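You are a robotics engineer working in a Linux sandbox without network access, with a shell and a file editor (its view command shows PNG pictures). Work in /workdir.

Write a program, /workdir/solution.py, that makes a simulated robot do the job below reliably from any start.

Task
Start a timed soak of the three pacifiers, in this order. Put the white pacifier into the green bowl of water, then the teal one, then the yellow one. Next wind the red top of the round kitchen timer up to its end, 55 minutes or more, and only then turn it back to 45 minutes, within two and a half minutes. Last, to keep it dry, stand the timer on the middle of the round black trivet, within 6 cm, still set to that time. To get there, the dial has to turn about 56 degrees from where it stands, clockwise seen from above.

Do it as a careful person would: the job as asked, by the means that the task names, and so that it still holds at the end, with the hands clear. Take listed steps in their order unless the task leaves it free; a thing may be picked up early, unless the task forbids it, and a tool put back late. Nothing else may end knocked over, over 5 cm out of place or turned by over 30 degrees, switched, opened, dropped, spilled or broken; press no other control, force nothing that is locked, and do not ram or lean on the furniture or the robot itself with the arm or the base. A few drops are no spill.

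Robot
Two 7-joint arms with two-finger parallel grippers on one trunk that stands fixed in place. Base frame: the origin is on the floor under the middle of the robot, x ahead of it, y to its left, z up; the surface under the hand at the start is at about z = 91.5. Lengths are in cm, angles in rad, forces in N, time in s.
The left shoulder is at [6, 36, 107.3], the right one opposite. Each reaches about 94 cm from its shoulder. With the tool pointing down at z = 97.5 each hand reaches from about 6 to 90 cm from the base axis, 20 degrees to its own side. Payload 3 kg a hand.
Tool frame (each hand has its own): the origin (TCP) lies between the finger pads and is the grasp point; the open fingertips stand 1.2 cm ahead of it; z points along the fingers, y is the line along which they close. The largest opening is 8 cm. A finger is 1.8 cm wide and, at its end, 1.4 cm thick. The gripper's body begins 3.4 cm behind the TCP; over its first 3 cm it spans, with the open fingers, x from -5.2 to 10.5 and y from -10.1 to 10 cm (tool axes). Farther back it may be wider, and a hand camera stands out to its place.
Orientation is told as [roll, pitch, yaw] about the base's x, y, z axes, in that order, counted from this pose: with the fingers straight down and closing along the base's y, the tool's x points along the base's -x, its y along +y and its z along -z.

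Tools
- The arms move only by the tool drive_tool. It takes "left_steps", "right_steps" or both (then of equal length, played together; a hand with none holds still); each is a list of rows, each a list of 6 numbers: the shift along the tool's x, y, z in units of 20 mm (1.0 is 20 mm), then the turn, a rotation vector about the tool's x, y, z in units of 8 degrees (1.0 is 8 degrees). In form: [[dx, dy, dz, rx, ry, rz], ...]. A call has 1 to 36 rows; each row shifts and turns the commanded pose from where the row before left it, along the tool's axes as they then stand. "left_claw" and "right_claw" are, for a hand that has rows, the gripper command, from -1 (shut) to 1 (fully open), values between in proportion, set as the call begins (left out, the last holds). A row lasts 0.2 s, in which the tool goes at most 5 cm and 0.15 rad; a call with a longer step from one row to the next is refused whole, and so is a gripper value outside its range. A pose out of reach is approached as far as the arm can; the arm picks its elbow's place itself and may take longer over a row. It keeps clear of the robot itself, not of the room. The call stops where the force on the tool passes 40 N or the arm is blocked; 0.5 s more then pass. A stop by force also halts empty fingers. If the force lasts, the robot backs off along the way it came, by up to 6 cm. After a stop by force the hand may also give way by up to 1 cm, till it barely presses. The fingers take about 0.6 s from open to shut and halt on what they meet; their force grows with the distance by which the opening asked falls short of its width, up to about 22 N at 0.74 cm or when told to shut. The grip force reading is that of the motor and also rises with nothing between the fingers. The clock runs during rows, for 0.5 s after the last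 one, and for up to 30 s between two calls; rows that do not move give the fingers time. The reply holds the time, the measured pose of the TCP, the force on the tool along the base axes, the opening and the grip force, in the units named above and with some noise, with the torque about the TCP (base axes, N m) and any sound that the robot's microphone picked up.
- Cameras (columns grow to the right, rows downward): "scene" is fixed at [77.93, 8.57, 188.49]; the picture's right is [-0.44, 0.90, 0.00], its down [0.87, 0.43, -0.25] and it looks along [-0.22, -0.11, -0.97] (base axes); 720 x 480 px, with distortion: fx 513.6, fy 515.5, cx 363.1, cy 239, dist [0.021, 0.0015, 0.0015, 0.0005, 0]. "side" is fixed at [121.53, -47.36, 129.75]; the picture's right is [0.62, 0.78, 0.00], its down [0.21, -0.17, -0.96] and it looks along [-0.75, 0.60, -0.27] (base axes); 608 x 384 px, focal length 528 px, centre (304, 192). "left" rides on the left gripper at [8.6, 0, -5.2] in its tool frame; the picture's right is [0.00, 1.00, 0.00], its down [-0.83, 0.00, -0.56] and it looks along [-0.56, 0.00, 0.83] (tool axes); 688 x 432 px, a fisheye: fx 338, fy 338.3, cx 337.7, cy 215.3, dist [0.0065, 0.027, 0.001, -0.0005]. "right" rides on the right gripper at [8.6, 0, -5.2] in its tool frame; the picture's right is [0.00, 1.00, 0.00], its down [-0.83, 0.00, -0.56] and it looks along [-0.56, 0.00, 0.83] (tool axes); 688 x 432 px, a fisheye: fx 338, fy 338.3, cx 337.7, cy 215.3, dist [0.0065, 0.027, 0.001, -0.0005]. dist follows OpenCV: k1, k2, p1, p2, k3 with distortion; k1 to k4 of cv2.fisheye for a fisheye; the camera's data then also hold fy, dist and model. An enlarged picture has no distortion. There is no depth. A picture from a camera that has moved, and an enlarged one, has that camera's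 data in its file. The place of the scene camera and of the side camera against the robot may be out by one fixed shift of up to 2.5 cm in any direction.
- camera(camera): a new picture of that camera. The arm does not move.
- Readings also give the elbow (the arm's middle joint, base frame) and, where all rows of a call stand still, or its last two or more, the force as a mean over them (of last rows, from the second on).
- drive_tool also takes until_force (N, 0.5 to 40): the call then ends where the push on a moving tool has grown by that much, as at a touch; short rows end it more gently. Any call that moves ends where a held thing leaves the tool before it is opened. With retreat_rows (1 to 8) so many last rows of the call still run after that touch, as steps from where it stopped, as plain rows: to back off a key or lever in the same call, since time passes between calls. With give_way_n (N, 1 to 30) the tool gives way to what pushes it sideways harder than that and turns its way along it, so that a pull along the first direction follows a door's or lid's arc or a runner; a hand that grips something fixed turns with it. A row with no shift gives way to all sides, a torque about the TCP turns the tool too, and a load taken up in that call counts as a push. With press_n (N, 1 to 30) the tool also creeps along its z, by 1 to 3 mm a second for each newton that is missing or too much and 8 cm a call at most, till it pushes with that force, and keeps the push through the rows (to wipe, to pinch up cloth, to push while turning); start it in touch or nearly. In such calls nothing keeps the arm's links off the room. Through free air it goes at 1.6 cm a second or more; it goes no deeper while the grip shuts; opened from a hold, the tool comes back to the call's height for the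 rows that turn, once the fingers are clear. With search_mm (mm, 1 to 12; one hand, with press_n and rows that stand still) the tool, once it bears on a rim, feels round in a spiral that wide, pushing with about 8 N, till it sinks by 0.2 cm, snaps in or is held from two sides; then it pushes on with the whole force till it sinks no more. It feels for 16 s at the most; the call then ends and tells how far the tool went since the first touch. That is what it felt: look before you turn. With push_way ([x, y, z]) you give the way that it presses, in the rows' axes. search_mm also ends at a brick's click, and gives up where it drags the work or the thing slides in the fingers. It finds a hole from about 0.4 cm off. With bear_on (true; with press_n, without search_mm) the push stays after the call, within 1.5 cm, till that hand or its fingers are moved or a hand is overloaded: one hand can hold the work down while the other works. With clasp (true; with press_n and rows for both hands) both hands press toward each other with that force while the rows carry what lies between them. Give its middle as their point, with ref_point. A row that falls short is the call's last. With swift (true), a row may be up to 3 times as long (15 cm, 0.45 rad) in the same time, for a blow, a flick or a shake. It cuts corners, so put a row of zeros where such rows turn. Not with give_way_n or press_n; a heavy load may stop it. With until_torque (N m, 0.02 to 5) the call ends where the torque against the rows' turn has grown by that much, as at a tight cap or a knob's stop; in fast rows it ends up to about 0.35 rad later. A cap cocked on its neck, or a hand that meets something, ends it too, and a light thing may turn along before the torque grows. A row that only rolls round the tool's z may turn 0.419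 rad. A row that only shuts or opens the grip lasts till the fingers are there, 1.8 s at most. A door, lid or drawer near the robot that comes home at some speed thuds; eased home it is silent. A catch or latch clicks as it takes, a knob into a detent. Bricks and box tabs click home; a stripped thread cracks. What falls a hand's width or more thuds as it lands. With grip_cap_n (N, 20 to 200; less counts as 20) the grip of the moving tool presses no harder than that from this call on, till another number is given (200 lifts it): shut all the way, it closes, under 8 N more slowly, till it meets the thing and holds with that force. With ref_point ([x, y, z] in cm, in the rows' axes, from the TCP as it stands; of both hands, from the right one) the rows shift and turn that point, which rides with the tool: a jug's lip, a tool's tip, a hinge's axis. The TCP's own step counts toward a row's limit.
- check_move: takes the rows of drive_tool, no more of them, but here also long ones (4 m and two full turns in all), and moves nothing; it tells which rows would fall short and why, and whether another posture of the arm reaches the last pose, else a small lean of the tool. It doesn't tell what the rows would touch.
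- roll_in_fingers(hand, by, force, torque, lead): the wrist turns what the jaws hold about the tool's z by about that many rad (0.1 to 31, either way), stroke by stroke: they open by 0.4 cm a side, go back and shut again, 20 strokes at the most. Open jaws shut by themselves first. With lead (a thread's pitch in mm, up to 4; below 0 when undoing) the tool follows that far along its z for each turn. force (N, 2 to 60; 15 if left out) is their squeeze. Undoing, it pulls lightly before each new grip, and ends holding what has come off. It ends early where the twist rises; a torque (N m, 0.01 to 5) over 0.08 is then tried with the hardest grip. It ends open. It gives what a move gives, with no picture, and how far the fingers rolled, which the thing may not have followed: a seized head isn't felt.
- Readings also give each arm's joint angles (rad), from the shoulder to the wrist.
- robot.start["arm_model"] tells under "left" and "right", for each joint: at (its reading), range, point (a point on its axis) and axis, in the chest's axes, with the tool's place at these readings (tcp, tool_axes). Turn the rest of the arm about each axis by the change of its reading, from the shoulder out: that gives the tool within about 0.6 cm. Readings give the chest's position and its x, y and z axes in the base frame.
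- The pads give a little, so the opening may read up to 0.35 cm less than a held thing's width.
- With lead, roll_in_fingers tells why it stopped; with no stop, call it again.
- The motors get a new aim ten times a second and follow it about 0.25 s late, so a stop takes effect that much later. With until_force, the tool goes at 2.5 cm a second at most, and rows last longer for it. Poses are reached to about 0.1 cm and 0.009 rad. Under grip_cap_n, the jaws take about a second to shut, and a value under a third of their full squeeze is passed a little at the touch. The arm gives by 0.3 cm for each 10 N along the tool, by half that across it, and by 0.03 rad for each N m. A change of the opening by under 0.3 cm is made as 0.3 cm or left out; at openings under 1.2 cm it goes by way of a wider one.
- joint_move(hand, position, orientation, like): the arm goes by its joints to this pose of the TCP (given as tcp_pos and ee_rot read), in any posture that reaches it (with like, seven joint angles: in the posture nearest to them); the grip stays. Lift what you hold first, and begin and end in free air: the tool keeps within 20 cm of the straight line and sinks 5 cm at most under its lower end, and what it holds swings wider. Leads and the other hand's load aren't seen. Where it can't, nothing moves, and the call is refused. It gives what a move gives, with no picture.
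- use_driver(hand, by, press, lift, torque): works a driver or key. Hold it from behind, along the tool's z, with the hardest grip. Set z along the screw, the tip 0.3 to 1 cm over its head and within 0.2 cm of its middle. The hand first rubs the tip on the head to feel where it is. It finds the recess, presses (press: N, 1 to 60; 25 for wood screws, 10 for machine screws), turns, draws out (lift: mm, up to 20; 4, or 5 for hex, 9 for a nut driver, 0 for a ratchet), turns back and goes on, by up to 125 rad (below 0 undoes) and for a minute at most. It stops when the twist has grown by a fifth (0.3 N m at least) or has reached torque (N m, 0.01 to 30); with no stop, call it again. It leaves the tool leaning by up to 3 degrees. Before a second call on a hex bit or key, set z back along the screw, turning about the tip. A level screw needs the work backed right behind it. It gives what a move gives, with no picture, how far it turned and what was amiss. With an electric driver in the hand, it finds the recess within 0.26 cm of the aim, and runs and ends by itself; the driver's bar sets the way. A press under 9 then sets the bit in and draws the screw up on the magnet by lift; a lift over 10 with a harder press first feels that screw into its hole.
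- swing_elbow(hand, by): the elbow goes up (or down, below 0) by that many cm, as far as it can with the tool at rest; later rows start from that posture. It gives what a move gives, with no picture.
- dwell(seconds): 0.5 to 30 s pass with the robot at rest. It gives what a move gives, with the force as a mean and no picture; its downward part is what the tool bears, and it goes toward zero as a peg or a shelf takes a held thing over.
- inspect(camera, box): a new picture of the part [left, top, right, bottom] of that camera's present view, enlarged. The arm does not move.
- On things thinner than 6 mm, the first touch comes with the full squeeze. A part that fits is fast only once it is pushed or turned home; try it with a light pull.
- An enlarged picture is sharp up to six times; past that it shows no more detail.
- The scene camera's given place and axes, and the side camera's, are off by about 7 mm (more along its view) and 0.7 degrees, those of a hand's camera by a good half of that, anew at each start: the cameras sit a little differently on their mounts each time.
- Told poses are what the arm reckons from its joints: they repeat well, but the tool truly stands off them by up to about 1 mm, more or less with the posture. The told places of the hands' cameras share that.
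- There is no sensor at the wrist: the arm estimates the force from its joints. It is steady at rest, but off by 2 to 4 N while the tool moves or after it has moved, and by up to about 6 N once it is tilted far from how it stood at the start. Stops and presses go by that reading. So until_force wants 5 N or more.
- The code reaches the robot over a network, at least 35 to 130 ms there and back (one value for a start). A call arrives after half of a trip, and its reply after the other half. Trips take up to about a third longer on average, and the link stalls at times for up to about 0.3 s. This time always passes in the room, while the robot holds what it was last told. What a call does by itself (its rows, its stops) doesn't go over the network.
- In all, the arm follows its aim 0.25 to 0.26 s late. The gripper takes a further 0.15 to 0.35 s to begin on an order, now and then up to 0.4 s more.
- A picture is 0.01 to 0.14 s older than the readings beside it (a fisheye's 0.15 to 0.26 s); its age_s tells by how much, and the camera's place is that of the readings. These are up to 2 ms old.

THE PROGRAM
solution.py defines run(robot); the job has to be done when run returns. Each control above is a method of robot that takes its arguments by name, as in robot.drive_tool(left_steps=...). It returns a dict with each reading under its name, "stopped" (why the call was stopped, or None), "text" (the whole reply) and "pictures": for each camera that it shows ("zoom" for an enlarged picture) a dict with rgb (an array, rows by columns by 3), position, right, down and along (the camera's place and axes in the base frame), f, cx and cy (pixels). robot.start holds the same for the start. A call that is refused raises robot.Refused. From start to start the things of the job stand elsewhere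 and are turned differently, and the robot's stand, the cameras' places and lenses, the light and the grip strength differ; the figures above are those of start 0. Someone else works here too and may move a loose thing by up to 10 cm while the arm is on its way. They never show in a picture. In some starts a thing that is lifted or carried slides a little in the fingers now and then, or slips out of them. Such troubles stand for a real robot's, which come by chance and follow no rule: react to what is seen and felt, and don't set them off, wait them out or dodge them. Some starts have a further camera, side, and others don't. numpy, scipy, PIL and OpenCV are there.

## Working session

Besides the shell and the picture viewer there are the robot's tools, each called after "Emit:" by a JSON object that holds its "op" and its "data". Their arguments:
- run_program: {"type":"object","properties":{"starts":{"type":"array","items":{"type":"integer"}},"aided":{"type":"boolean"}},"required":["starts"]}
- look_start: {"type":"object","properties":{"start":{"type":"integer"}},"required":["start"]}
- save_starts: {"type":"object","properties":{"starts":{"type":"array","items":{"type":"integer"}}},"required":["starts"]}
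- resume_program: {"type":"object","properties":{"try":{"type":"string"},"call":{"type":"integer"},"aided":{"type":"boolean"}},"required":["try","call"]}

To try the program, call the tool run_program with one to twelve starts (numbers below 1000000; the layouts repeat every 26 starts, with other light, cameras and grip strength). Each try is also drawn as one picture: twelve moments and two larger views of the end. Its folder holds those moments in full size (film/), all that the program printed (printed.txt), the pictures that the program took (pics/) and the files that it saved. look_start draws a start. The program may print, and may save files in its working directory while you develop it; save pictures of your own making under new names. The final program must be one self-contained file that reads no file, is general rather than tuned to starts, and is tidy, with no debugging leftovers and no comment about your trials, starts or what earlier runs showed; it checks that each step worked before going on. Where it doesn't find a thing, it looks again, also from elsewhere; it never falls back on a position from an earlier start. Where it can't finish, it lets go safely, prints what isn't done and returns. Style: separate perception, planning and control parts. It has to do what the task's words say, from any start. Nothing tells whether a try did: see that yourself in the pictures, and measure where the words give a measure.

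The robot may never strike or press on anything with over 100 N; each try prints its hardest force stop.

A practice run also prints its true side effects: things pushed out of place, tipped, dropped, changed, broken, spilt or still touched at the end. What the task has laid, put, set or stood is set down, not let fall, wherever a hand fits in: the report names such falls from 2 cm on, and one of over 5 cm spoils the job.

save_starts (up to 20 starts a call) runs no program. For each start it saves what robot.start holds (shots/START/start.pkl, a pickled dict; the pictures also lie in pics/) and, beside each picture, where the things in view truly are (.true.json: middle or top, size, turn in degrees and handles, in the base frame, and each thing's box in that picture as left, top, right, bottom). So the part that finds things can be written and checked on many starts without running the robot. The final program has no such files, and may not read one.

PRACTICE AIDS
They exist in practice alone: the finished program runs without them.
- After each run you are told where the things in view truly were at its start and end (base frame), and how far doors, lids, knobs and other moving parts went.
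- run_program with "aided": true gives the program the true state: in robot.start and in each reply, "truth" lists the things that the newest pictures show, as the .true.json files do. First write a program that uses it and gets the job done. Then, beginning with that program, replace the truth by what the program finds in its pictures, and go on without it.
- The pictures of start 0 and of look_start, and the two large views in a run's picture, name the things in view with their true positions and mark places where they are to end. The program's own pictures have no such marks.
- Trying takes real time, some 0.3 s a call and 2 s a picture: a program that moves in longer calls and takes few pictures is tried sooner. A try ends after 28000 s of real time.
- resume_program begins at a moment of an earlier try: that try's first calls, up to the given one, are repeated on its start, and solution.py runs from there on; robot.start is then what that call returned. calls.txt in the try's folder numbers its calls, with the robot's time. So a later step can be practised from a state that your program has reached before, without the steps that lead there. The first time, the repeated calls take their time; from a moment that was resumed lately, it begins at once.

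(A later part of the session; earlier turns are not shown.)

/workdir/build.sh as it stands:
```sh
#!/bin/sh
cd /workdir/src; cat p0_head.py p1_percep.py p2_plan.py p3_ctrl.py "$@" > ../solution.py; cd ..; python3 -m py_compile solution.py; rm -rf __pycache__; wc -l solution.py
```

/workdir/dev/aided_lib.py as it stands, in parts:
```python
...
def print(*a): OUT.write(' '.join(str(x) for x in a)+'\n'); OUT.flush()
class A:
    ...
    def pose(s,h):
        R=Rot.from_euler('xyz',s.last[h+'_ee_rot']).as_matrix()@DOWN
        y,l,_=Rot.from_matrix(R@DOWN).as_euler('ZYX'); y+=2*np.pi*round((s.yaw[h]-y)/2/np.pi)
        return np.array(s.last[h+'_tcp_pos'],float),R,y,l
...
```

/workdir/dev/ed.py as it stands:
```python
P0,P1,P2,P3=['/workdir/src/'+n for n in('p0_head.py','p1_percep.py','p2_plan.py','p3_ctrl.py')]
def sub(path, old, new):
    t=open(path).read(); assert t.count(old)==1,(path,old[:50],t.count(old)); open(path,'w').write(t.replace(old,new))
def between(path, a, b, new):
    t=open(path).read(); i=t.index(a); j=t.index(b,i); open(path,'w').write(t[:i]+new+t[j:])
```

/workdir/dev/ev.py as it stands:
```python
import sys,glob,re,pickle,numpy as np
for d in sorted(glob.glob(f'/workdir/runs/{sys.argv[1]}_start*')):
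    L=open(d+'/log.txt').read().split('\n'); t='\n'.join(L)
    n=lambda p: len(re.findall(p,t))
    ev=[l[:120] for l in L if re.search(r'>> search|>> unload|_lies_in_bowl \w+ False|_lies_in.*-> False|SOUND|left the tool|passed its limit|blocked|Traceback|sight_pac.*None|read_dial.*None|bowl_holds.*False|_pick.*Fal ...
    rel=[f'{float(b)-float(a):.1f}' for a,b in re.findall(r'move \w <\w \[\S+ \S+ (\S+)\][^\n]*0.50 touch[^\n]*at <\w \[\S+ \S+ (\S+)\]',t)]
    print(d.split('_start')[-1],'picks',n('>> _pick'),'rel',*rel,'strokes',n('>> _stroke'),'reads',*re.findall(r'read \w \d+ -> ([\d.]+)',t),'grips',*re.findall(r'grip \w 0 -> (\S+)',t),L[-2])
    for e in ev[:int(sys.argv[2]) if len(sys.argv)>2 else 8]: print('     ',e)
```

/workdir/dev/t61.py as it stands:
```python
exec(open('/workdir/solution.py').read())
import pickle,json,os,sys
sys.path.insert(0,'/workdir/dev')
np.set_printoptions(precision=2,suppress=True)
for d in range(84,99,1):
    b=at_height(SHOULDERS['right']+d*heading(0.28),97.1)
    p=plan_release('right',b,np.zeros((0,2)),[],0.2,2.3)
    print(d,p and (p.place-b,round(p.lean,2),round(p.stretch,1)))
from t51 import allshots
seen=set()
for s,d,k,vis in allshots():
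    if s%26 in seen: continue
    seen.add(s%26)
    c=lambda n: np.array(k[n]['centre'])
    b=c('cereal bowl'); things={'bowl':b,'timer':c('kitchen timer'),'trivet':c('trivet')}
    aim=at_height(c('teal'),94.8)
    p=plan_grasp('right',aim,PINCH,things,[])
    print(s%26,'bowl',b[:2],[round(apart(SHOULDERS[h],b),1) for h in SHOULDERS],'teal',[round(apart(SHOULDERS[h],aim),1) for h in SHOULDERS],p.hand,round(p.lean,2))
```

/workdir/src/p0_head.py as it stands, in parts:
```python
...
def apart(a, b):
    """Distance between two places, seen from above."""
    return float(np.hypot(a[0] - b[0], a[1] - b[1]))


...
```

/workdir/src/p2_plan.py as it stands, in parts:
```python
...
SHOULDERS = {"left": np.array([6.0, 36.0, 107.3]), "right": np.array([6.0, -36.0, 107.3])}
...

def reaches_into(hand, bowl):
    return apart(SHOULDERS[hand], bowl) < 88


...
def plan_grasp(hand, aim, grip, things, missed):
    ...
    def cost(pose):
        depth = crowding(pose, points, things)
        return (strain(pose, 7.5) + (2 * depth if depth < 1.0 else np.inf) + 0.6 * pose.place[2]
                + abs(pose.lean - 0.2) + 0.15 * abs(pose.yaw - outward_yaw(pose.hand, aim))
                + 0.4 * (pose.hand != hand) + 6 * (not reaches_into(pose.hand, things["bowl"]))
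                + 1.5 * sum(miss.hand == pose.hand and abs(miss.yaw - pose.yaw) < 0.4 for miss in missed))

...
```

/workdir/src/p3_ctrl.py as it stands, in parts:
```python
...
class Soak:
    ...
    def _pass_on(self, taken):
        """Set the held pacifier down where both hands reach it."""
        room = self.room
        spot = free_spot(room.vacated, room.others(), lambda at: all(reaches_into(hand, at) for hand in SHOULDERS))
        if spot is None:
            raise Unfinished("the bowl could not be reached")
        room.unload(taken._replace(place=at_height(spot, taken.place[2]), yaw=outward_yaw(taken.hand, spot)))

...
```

```bash
cd /workdir/dev && python3 - <<'EOF'
from ed import *
sub(P2,'''def reaches_into(hand, bowl):
    return apart(SHOULDERS[hand], bowl) < 88
''','''def overreach(hand, place):
    """How far a place on the counter lies beyond what a hand reaches with a slight lean."""
    return max(apart(SHOULDERS[hand], place) - 86, 0.0)
''')
sub(P2,'''6 * (not reaches_into(pose.hand, things["bowl"]))''','''0.8 * overreach(pose.hand, things["bowl"])''')
sub(P3,'''lambda at: all(reaches_into(hand, at) for hand in SHOULDERS))''','''lambda at: not any(overreach(hand, at) for hand in SHOULDERS))''')
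EOF
cd .. && ./build.sh && python3 dev/lint.py && cd dev && python3 t61.py | tail -26 && cd .. && ./build.sh dev_tail.py; python3 -c "print([(s,s%26) for s in (2027,2053,2079,2025,2051,2023)])"
```

```text
1346 solution.py
unused def run
[]
0 bowl [82.4 -9.8] [89.1, 80.8] teal [80.6, 86.3] right 0.55
1 bowl [ 92.9 -21.6] [104.3, 88.1] teal [89.2, 86.4] right 0.45
2 bowl [ 82.2 -15.1] [91.7, 79.0] teal [80.3, 77.2] right 0.2
3 bowl [83.1 -8. ] [88.8, 82.0] teal [80.6, 86.3] right 0.45
4 bowl [ 85.9 -13.6] [94.0, 83.0] teal [78.0, 79.5] right 0.2
5 bowl [ 84.9 -14.4] [93.6, 81.8] teal [82.5, 83.9] right 0.35
6 bowl [ 72.4 -16.7] [84.8, 69.1] teal [78.0, 79.5] right 0.2
7 bowl [ 77.9 -20.7] [91.6, 73.5] teal [84.7, 81.8] right 0.25
8 bowl [ 87.3 -12.1] [94.5, 84.7] teal [82.5, 83.9] right 0.35
9 bowl [ 86.4 -14.4] [94.9, 83.3] teal [82.5, 83.9] right 0.35
10 bowl [ 86.3 -14.6] [94.9, 83.1] teal [82.5, 83.9] right 0.35
11 bowl [86.6 -8.3] [92.0, 85.2] teal [75.9, 81.9] right 0.25
12 bowl [ 83.  -20.6] [95.6, 78.5] teal [89.2, 86.4] right 0.45
13 bowl [ 76.4 -13.1] [85.8, 74.0] teal [82.5, 83.9] right 0.35
14 bowl [ 83.4 -16.1] [93.3, 79.9] teal [78.0, 79.5] right 0.2
15 bowl [71.9 -7.4] [78.9, 71.8] teal [75.9, 81.9] right 0.25
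16 bowl [90.  -8.8] [95.2, 88.3] teal [80.6, 86.3] right 0.45
17 bowl [ 84.8 -21.6] [97.6, 80.1] teal [89.2, 86.4] right 0.45
18 bowl [ 84.4 -15.1] [93.6, 81.1] teal [82.5, 83.9] right 0.35
19 bowl [83.2 -6.4] [88.1, 82.7] teal [75.9, 81.9] right 0.25
22 bowl [ 91.9 -13.5] [99.1, 88.8] teal [82.5, 83.9] right 0.35
20 bowl [ 74.  -10.3] [82.3, 72.7] teal [75.9, 81.9] right 0.25
21 bowl [ 92.4 -12.2] [98.9, 89.6] teal [80.6, 86.3] right 0.45
23 bowl [ 90.2 -13.8] [97.8, 87.1] teal [87.1, 88.4] right 0.7
24 bowl [ 82.8 -18. ] [93.9, 78.9] teal [82.5, 83.9] right 0.35
25 bowl [ 94.  -11.2] [99.9, 91.4] teal [85.2, 90.6] right 0.7
1396 solution.py
[(2027, 25), (2053, 25), (2079, 25), (2025, 23), (2051, 23), (2023, 21)]
```

Emit:
{"op": "run_program", "data": {"starts": [2001,2027,2053,2025,2023], "aided": true}}

```text
start 2001: the program ran to its end; ended at 148 s after 105 calls; force stops 0; side effects: none; picture: runs/032_start2001/film.png
truly, at the start (base frame, cm): pacifier middle [70.0, -8.4, 93.5], turned 0.0 degrees; cereal bowl middle [94.0, -11.2, 94.3], turned 176.0 degrees; pacifier middle [86.0, 6.6, 93.5], turned 0.0 degrees; pacifier middle [68.0, -18.4, 93.5], turned 0.0 degrees; dial middle [73.0, 7.0, 96.3], turned to 289.3 degrees (shut 0.0, open 355.0); kitchen timer middle [73.0, 7.0, 93.2], turned 0.0 degrees; trivet top [73.0, 26.0, 93.3], turned 0.0 degrees; bottle teat middle [75.5, 42.0, 105.1], turned 0.0 degrees; trivet middle [73.0, 26.0, 92.4], turned 0.0 degrees; baby bottle middle [75.5, 42.0, 97.6], turned 0.0 degrees; paper towel middle [56.2, -49.5, 91.6], its own corners [[44.0, -46.0, 91.5], [58.4, -62.0, 91.5], [68.4, -53.0, 91.7], [54.0, -37.0, 91.5]], 100% lying open
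truly, at the end (base frame, cm): pacifier middle [91.2, -11.6, 94.4], turned -5.0 degrees; cereal bowl middle [94.0, -11.2, 94.3], turned 177.0 degrees; pacifier middle [96.0, -9.1, 94.4], turned 3.0 degrees; pacifier middle [95.1, -13.1, 94.6], turned 10.0 degrees; dial middle [73.0, 26.0, 98.1], turned to 272.0 degrees (shut 0.0, open 355.0); kitchen timer middle [73.0, 26.0, 95.0], turned 15.0 degrees; trivet top [73.0, 26.0, 93.3], turned 0.0 degrees; paper towel middle [56.2, -49.5, 91.6], its own corners [[44.0, -46.0, 91.5], [58.4, -62.0, 91.5], [68.4, -53.0, 91.7], [54.0, -37.0, 91.5]], 100% lying open; bottle teat middle [75.5, 42.0, 105.1], turned 0.0 degrees; baby bottle middle [75.5, 42.0, 97.6], turned 0.0 degrees
truly, parts that move: dial turns from 0 (shut) to 355 (open) degrees: 289.3 at the start, 272 to 346.9 on the way, 272 at the end; muffin box lid turns from 0 (shut) to 150 (open) degrees: -0 at the start, -0 to -0 on the way, -0 at the end
done: put the white pacifier into the bowl
done: put the teal pacifier into the bowl
done: put the yellow pacifier into the bowl
done: set the timer
done: stand the timer on the trivet

start 2027: the program ran to its end; ended at 187 s after 126 calls; force stops 0; side effects: none; picture: runs/032_start2027/film.png
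truly, at the start (base frame, cm): pacifier middle [70.0, -8.4, 93.5], turned 0.0 degrees; cereal bowl middle [94.0, -11.2, 94.3], turned 176.0 degrees; pacifier middle [86.0, 6.6, 93.5], turned 0.0 degrees; pacifier middle [68.0, -18.4, 93.5], turned 0.0 degrees; dial middle [73.0, 7.0, 96.3], turned to 289.3 degrees (shut 0.0, open 355.0); kitchen timer middle [73.0, 7.0, 93.2], turned 0.0 degrees; trivet top [73.0, 26.0, 93.3], turned 0.0 degrees; bottle teat middle [75.5, 42.0, 105.1], turned 0.0 degrees; trivet middle [73.0, 26.0, 92.4], turned 0.0 degrees; baby bottle middle [75.5, 42.0, 97.6], turned 0.0 degrees; walnut middle [89.2, 23.5, 93.0], turned -180.0 degrees; walnut middle [90.2, 20.6, 93.0], turned -6.0 degrees; cookie middle [90.1, 38.8, 94.4], turned 120.0 degrees; nut tub lid middle [94.5, 22.0, 96.4], turned 20.0 degrees; walnut middle [92.1, 24.5, 93.0], turned 81.0 degrees; cookie middle [90.1, 38.8, 93.4], turned -120.0 degrees
truly, at the end (base frame, cm): pacifier middle [91.5, -9.3, 94.4], turned 7.0 degrees; cereal bowl middle [94.0, -11.2, 94.3], turned 176.0 degrees; pacifier middle [95.9, -11.7, 94.4], turned -28.0 degrees; pacifier middle [94.7, -8.8, 94.7], turned 4.0 degrees; dial middle [72.9, 25.9, 98.1], turned to 271.7 degrees (shut 0.0, open 355.0); kitchen timer middle [72.9, 25.9, 95.0], turned 13.0 degrees; trivet top [73.0, 26.0, 93.3], turned 0.0 degrees; paper towel middle [56.2, -49.5, 91.6], its own corners [[44.0, -46.0, 91.5], [58.4, -62.0, 91.5], [68.4, -53.0, 91.7], [54.0, -37.0, 91.5]], 100% lying open; bottle teat middle [75.5, 42.0, 105.1], turned 0.0 degrees; baby bottle middle [75.5, 42.0, 97.6], turned 0.0 degrees
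truly, parts that move: dial turns from 0 (shut) to 355 (open) degrees: 289.3 at the start, 271.7 to 343.9 on the way, 271.7 at the end; muffin box lid turns from 0 (shut) to 150 (open) degrees: -0 at the start, -0 to -0 on the way, -0 at the end
done: put the white pacifier into the bowl
done: put the teal pacifier into the bowl
done: put the yellow pacifier into the bowl
done: set the timer
done: stand the timer on the trivet

start 2053: the program ran to its end; ended at 168 s after 126 calls; force stops 0; side effects: none; picture: runs/032_start2053/film.png
truly, at the start (base frame, cm): pacifier middle [70.0, -8.4, 93.5], turned 0.0 degrees; cereal bowl middle [94.0, -11.2, 94.3], turned 176.0 degrees; pacifier middle [86.0, 6.6, 93.5], turned 0.0 degrees; pacifier middle [68.0, -18.4, 93.5], turned 0.0 degrees; dial middle [73.0, 7.0, 96.3], turned to 289.2 degrees (shut 0.0, open 355.0); kitchen timer middle [73.0, 7.0, 93.2], turned 0.0 degrees; trivet top [73.0, 26.0, 93.3], turned 0.0 degrees; bottle teat middle [75.5, 42.0, 105.1], turned 0.0 degrees; trivet middle [73.0, 26.0, 92.4], turned 0.0 degrees; muffin middle [79.0, -43.6, 95.4]; muffin box lid middle [85.1, -42.0, 98.4], turned to -0.0 degrees (shut 0.0, open 150.0); baby bottle middle [75.5, 42.0, 97.6], turned 0.0 degrees; muffin middle [74.9, -50.5, 95.4]; paper towel middle [56.2, -49.5, 91.6], its own corners [[44.0, -46.0, 91.5], [58.4, -62.0, 91.5], [68.4, -53.0, 91.7], [54.0, -37.0, 91.5]], 100% lying open; muffin box middle [85.0, -42.0, 93.5], turned 59.0 degrees; muffin middle [90.6, -41.0, 95.4]
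truly, at the end (base frame, cm): pacifier middle [91.6, -8.2, 94.5], turned 32.0 degrees; cereal bowl middle [94.0, -11.2, 94.3], turned 177.0 degrees; pacifier middle [96.0, -11.2, 94.4], turned -8.0 degrees; pacifier middle [92.0, -13.5, 94.4], turned 8.0 degrees; dial middle [73.1, 25.9, 98.1], turned to 271.2 degrees (shut 0.0, open 355.0); kitchen timer middle [73.1, 25.9, 95.0], turned 14.0 degrees; trivet top [73.0, 26.0, 93.3], turned 0.0 degrees; paper towel middle [56.2, -49.5, 91.6], its own corners [[44.0, -46.0, 91.5], [58.4, -62.0, 91.5], [68.4, -53.0, 91.7], [54.0, -37.0, 91.5]], 100% lying open; bottle teat middle [75.5, 42.0, 105.1], turned 0.0 degrees; baby bottle middle [75.5, 42.0, 97.6], turned 0.0 degrees
truly, parts that move: dial turns from 0 (shut) to 355 (open) degrees: 289.2 at the start, 271.2 to 353.3 on the way, 271.2 at the end; muffin box lid turns from 0 (shut) to 150 (open) degrees: -0 at the start, -0 to -0 on the way, -0 at the end
done: put the white pacifier into the bowl
done: put the teal pacifier into the bowl
done: put the yellow pacifier into the bowl
done: set the timer
done: stand the timer on the trivet

start 2025: the program ran to its end; ended at 147 s after 104 calls; force stops 0; side effects: none; picture: runs/032_start2025/film.png
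truly, at the start (base frame, cm): pacifier middle [70.0, -13.4, 93.5], turned 0.0 degrees; cereal bowl middle [90.2, -13.8, 94.3], turned -119.0 degrees; pacifier middle [86.0, 1.6, 93.5], turned 0.0 degrees; pacifier middle [68.0, -23.4, 93.5], turned 0.0 degrees; dial middle [73.0, 2.0, 96.3], turned to 289.3 degrees (shut 0.0, open 355.0); kitchen timer middle [73.0, 2.0, 93.2], turned 0.0 degrees; trivet top [73.0, 21.0, 93.3], turned 0.0 degrees; bottle teat middle [75.5, 37.0, 105.1], turned 0.0 degrees; trivet middle [73.0, 21.0, 92.4], turned 0.0 degrees; baby bottle middle [75.5, 37.0, 97.6], turned 0.0 degrees; muffin middle [79.0, -48.6, 95.4]; muffin box lid middle [85.1, -47.0, 98.4], turned to -0.0 degrees (shut 0.0, open 150.0)
truly, at the end (base frame, cm): pacifier middle [89.1, -16.2, 94.4], turned 7.0 degrees; cereal bowl middle [90.2, -13.8, 94.3], turned -119.0 degrees; pacifier middle [90.7, -11.5, 94.5], turned 19.0 degrees; pacifier middle [92.3, -14.5, 94.6], turned 31.0 degrees; dial middle [72.9, 20.9, 98.1], turned to 272.2 degrees (shut 0.0, open 355.0); kitchen timer middle [72.9, 20.9, 95.0], turned 13.0 degrees; trivet top [73.0, 21.0, 93.3], turned 0.0 degrees; paper towel middle [56.2, -54.5, 91.6], its own corners [[44.0, -51.0, 91.5], [58.4, -67.0, 91.5], [68.4, -58.0, 91.7], [54.0, -42.0, 91.5]], 100% lying open; bottle teat middle [75.5, 37.0, 105.1], turned 0.0 degrees; baby bottle middle [75.5, 37.0, 97.6], turned 0.0 degrees
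truly, parts that move: dial turns from 0 (shut) to 355 (open) degrees: 289.3 at the start, 272.2 to 351.5 on the way, 272.2 at the end; muffin box lid turns from 0 (shut) to 150 (open) degrees: -0 at the start, -0 to -0 on the way, -0 at the end
done: put the white pacifier into the bowl
done: put the teal pacifier into the bowl
done: put the yellow pacifier into the bowl
done: set the timer
done: stand the timer on the trivet

start 2023: the program ran to its end; ended at 164 s after 117 calls; force stops 0; side effects: none; picture: runs/032_start2023/film.png
truly, at the start (base frame, cm): pacifier middle [65.0, -8.4, 93.5], turned 0.0 degrees; cereal bowl middle [92.4, -12.2, 94.3], turned 100.0 degrees; pacifier middle [81.0, 6.6, 93.5], turned 0.0 degrees; pacifier middle [63.0, -18.4, 93.5], turned 0.0 degrees; dial middle [68.0, 7.0, 96.3], turned to 289.3 degrees (shut 0.0, open 355.0); kitchen timer middle [68.0, 7.0, 93.2], turned 0.0 degrees; trivet top [68.0, 26.0, 93.3], turned 0.0 degrees; bottle teat middle [70.5, 42.0, 105.1], turned 0.0 degrees; trivet middle [68.0, 26.0, 92.4], turned 0.0 degrees; baby bottle middle [70.5, 42.0, 97.6], turned 0.0 degrees
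truly, at the end (base frame, cm): pacifier middle [89.9, -11.3, 94.4], turned -2.0 degrees; cereal bowl middle [92.4, -12.2, 94.3], turned 100.0 degrees; pacifier middle [91.9, -9.2, 94.5], turned -15.0 degrees; pacifier middle [92.1, -14.6, 94.4], turned 12.0 degrees; dial middle [68.1, 25.8, 98.1], turned to 270.4 degrees (shut 0.0, open 355.0); kitchen timer middle [68.1, 25.8, 95.0], turned 17.0 degrees; trivet top [68.0, 26.0, 93.3], turned 0.0 degrees; bottle teat middle [70.5, 42.0, 105.1], turned 0.0 degrees; paper towel middle [51.2, -49.5, 91.6], its own corners [[39.0, -46.0, 91.5], [53.4, -62.0, 91.5], [63.4, -53.0, 91.7], [49.0, -37.0, 91.5]], 100% lying open; baby bottle middle [70.5, 42.0, 97.6], turned 0.0 degrees; muffin middle [69.9, -50.5, 95.4]; trivet middle [68.0, 26.0, 92.4], turned 0.0 degrees; muffin middle [74.0, -43.6, 95.4]
truly, parts that move: dial turns from 0 (shut) to 355 (open) degrees: 289.3 at the start, 270.4 to 347.5 on the way, 270.4 at the end; muffin box lid turns from 0 (shut) to 150 (open) degrees: -0 at the start, -0 to -0 on the way, -0 at the end
done: put the white pacifier into the bowl
done: put the teal pacifier into the bowl
done: put the yellow pacifier into the bowl
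done: set the timer
done: stand the timer on the trivet
```

```bash
cd /workdir && python3 dev/ev.py 032
```

```text
2001 picks 3 rel 0.7 2.0 1.6 strokes 2 reads 46.62 57.71 45.70 45.46 grips 0.90 0.90 0.87 6.09 END 148.2 cpu 6.0
2023 picks 3 rel 0.7 0.9 0.6 strokes 3 reads 46.49 57.78 46.11 45.38 45.10 grips 0.95 0.99 0.94 6.09 END 163.6 cpu 6.6
2025 picks 3 rel 0.5 0.6 1.5 strokes 2 reads 46.57 58.46 45.67 45.42 grips 0.90 0.83 0.83 6.08 END 147.0 cpu 5.8
2027 picks 3 rel 0.8 1.7 1.2 strokes 3 reads 46.08 57.17 46.11 45.56 45.28 grips 0.90 0.94 0.86 6.12 END 186.8 cpu 6.6
2053 picks 3 rel 0.7 1.6 3.2 2.8 0.5 strokes 2 reads 46.30 58.79 45.54 45.32 grips 0.90 0.90 0.84 6.08 END 168.0 cpu 7.1
```

```bash
cd /workdir && grep -v -E "find |fit_cap|mount_error|pic[0-9]|STOP" runs/032_start2027/log.txt | cut -c1-190 | sed -n 1,60p
```

```text
5.2 >> put_in white
5.2 >> _pick white
5.2 plan_grasp right [71.08 -7.08 94.80] (4.00, 2.10) () -> <r [70.98 -7.13 95.34] y3.56 l0.20>
15.7 sight_pacifier white [71.08 -7.08 94.80] 5.00 -> S([70.06 -8.00 94.80] m[70.62 -7.86 93.20] 0.88)
20.6 move r <r [69.96 -8.04 95.34] y3.56 l0.20> 1.00 touch=8 -> True at <r [69.98 -8.01 95.30] y3.56 l0.19> w4.0
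21.7 grip r 2.10 -> 2.09
22.9 grip r 0 -> 0.90
24.4 _pick white -> True
24.4 >> _release_in_bowl r
32.8 move r <r [90.86 -11.17 95.59] y3.43 l0.60> 0.50 touch=5.00 -> False at <r [90.84 -11.09 96.34] y3.43 l0.60> w0.9
34.1 grip r 2.30 -> 2.30
34.1 _release_in_bowl r -> True
34.1 >> _lies_in_bowl white True
38.9 bowl_holds [93.98 -11.14 97.10] white -> True
38.9 _lies_in_bowl white True -> True
38.9 >> put_in teal
38.9 >> _pick teal
38.9 plan_grasp right [87.38 8.21 94.80] (4.00, 2.10) () -> <l [87.15 8.29 95.30] y-3.47 l0.45>
53.3 sight_pacifier teal [87.38 8.21 94.80] 5.00 -> S([86.06 7.11 94.80] m[86.46 7.04 93.20] 0.82)
53.3 plan_grasp left [86.06 7.11 94.80] (4.00, 2.10) () -> <r [85.73 6.93 95.20] y3.63 l0.75>
68.3 sight_pacifier teal [86.06 7.11 94.80] 5.00 -> S([85.96 7.03 94.80] m[86.09 7.10 93.20] 0.92)
73.0 move r <r [85.63 6.86 95.20] y3.63 l0.75> 1.00 touch=8 -> True at <r [85.64 6.88 95.25] y3.63 l0.75> w4.0
74.2 grip r 2.10 -> 2.09
75.3 grip r 0 -> 0.94
76.9 _pick teal -> True
76.9 >> _release_in_bowl r
83.5 move r <r [94.06 -13.71 95.55] y3.39 l0.75> 0.50 touch=5.00 -> False at <r [94.07 -13.66 97.20] y3.40 l0.75> w0.9
84.7 grip r 2.30 -> 2.30
84.7 _release_in_bowl r -> True
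84.7 >> _lies_in_bowl teal True
89.5 bowl_holds [93.96 -11.13 97.10] teal -> True
89.5 _lies_in_bowl teal True -> True
89.5 >> put_in yellow
89.5 >> _pick yellow
89.5 plan_grasp right [69.07 -17.27 94.80] (4.00, 2.10) () -> <r [68.96 -17.30 95.34] y3.43 l0.20>
93.3 sight_pacifier yellow [69.07 -17.27 94.80] 5.00 -> S([68.07 -17.93 94.80] m[68.55 -17.80 93.20] 0.75)
98.1 move r <r [67.96 -17.96 95.34] y3.43 l0.20> 1.00 touch=8 -> True at <r [67.91 -17.95 95.34] y3.43 l0.20> w4.0
99.3 grip r 2.10 -> 2.09
100.4 grip r 0 -> 0.86
102.0 _pick yellow -> True
102.0 >> _release_in_bowl r
109.4 move r <r [92.21 -9.30 95.64] y3.44 l0.70> 0.50 touch=5.00 -> False at <r [92.25 -9.30 96.86] y3.44 l0.70> w0.79
110.6 grip r 2.19 -> 2.20
110.6 _release_in_bowl r -> True
110.6 >> _lies_in_bowl yellow True
115.2 bowl_holds [94.01 -11.14 97.10] yellow -> True
115.2 _lies_in_bowl yellow True -> True
115.2 >> set 
119.6 >> read l 16
127.5 read_dial [72.93 6.97 91.50] (40.00, 52.00) -> (46.08, -1.58)
127.5 read l 16 -> 46.08
127.5 >> _stroke l 12.02
132.4 move l <l [72.93 6.97 98.00] y1.41 l0.00> 0.40 touch=6 -> False at <l [72.97 6.96 98.54] y1.41 l0.00> w5.22
136.1 press_and_roll l 1.26 28 -> None at <l [72.94 6.89 98.49] y0.16 l-0.01> w5.33 [-0.002, 0.735, 0.588, 1.332, -0.426, 1.189, 0.782]
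138.5 >> read l 8
141.2 read_dial [73.09 6.91 91.50] (43.08, 60.10) -> (57.17, -1.59)
141.2 read l 8 -> 57.17
141.2 >> _stroke l -11.77
145.8 move l <l [73.09 6.91 98.00] y0.19 l0.00> 0.40 touch=6 -> False at <l [73.10 6.91 98.59] y0.19 l0.00> w5.18
149.5 press_and_roll l -1.23 28 -> None at <l [73.23 7.13 98.50] y1.42 l-0.00> w5.29 [0.171, 0.696, 0.333, 1.306, -0.229, 1.185, 1.937]
```

```bash
cd /workdir && ./build.sh && python3 dev/lint.py; cp solution.py dev/final_v3.py
```

```text
1346 solution.py
unused def run
[]
```

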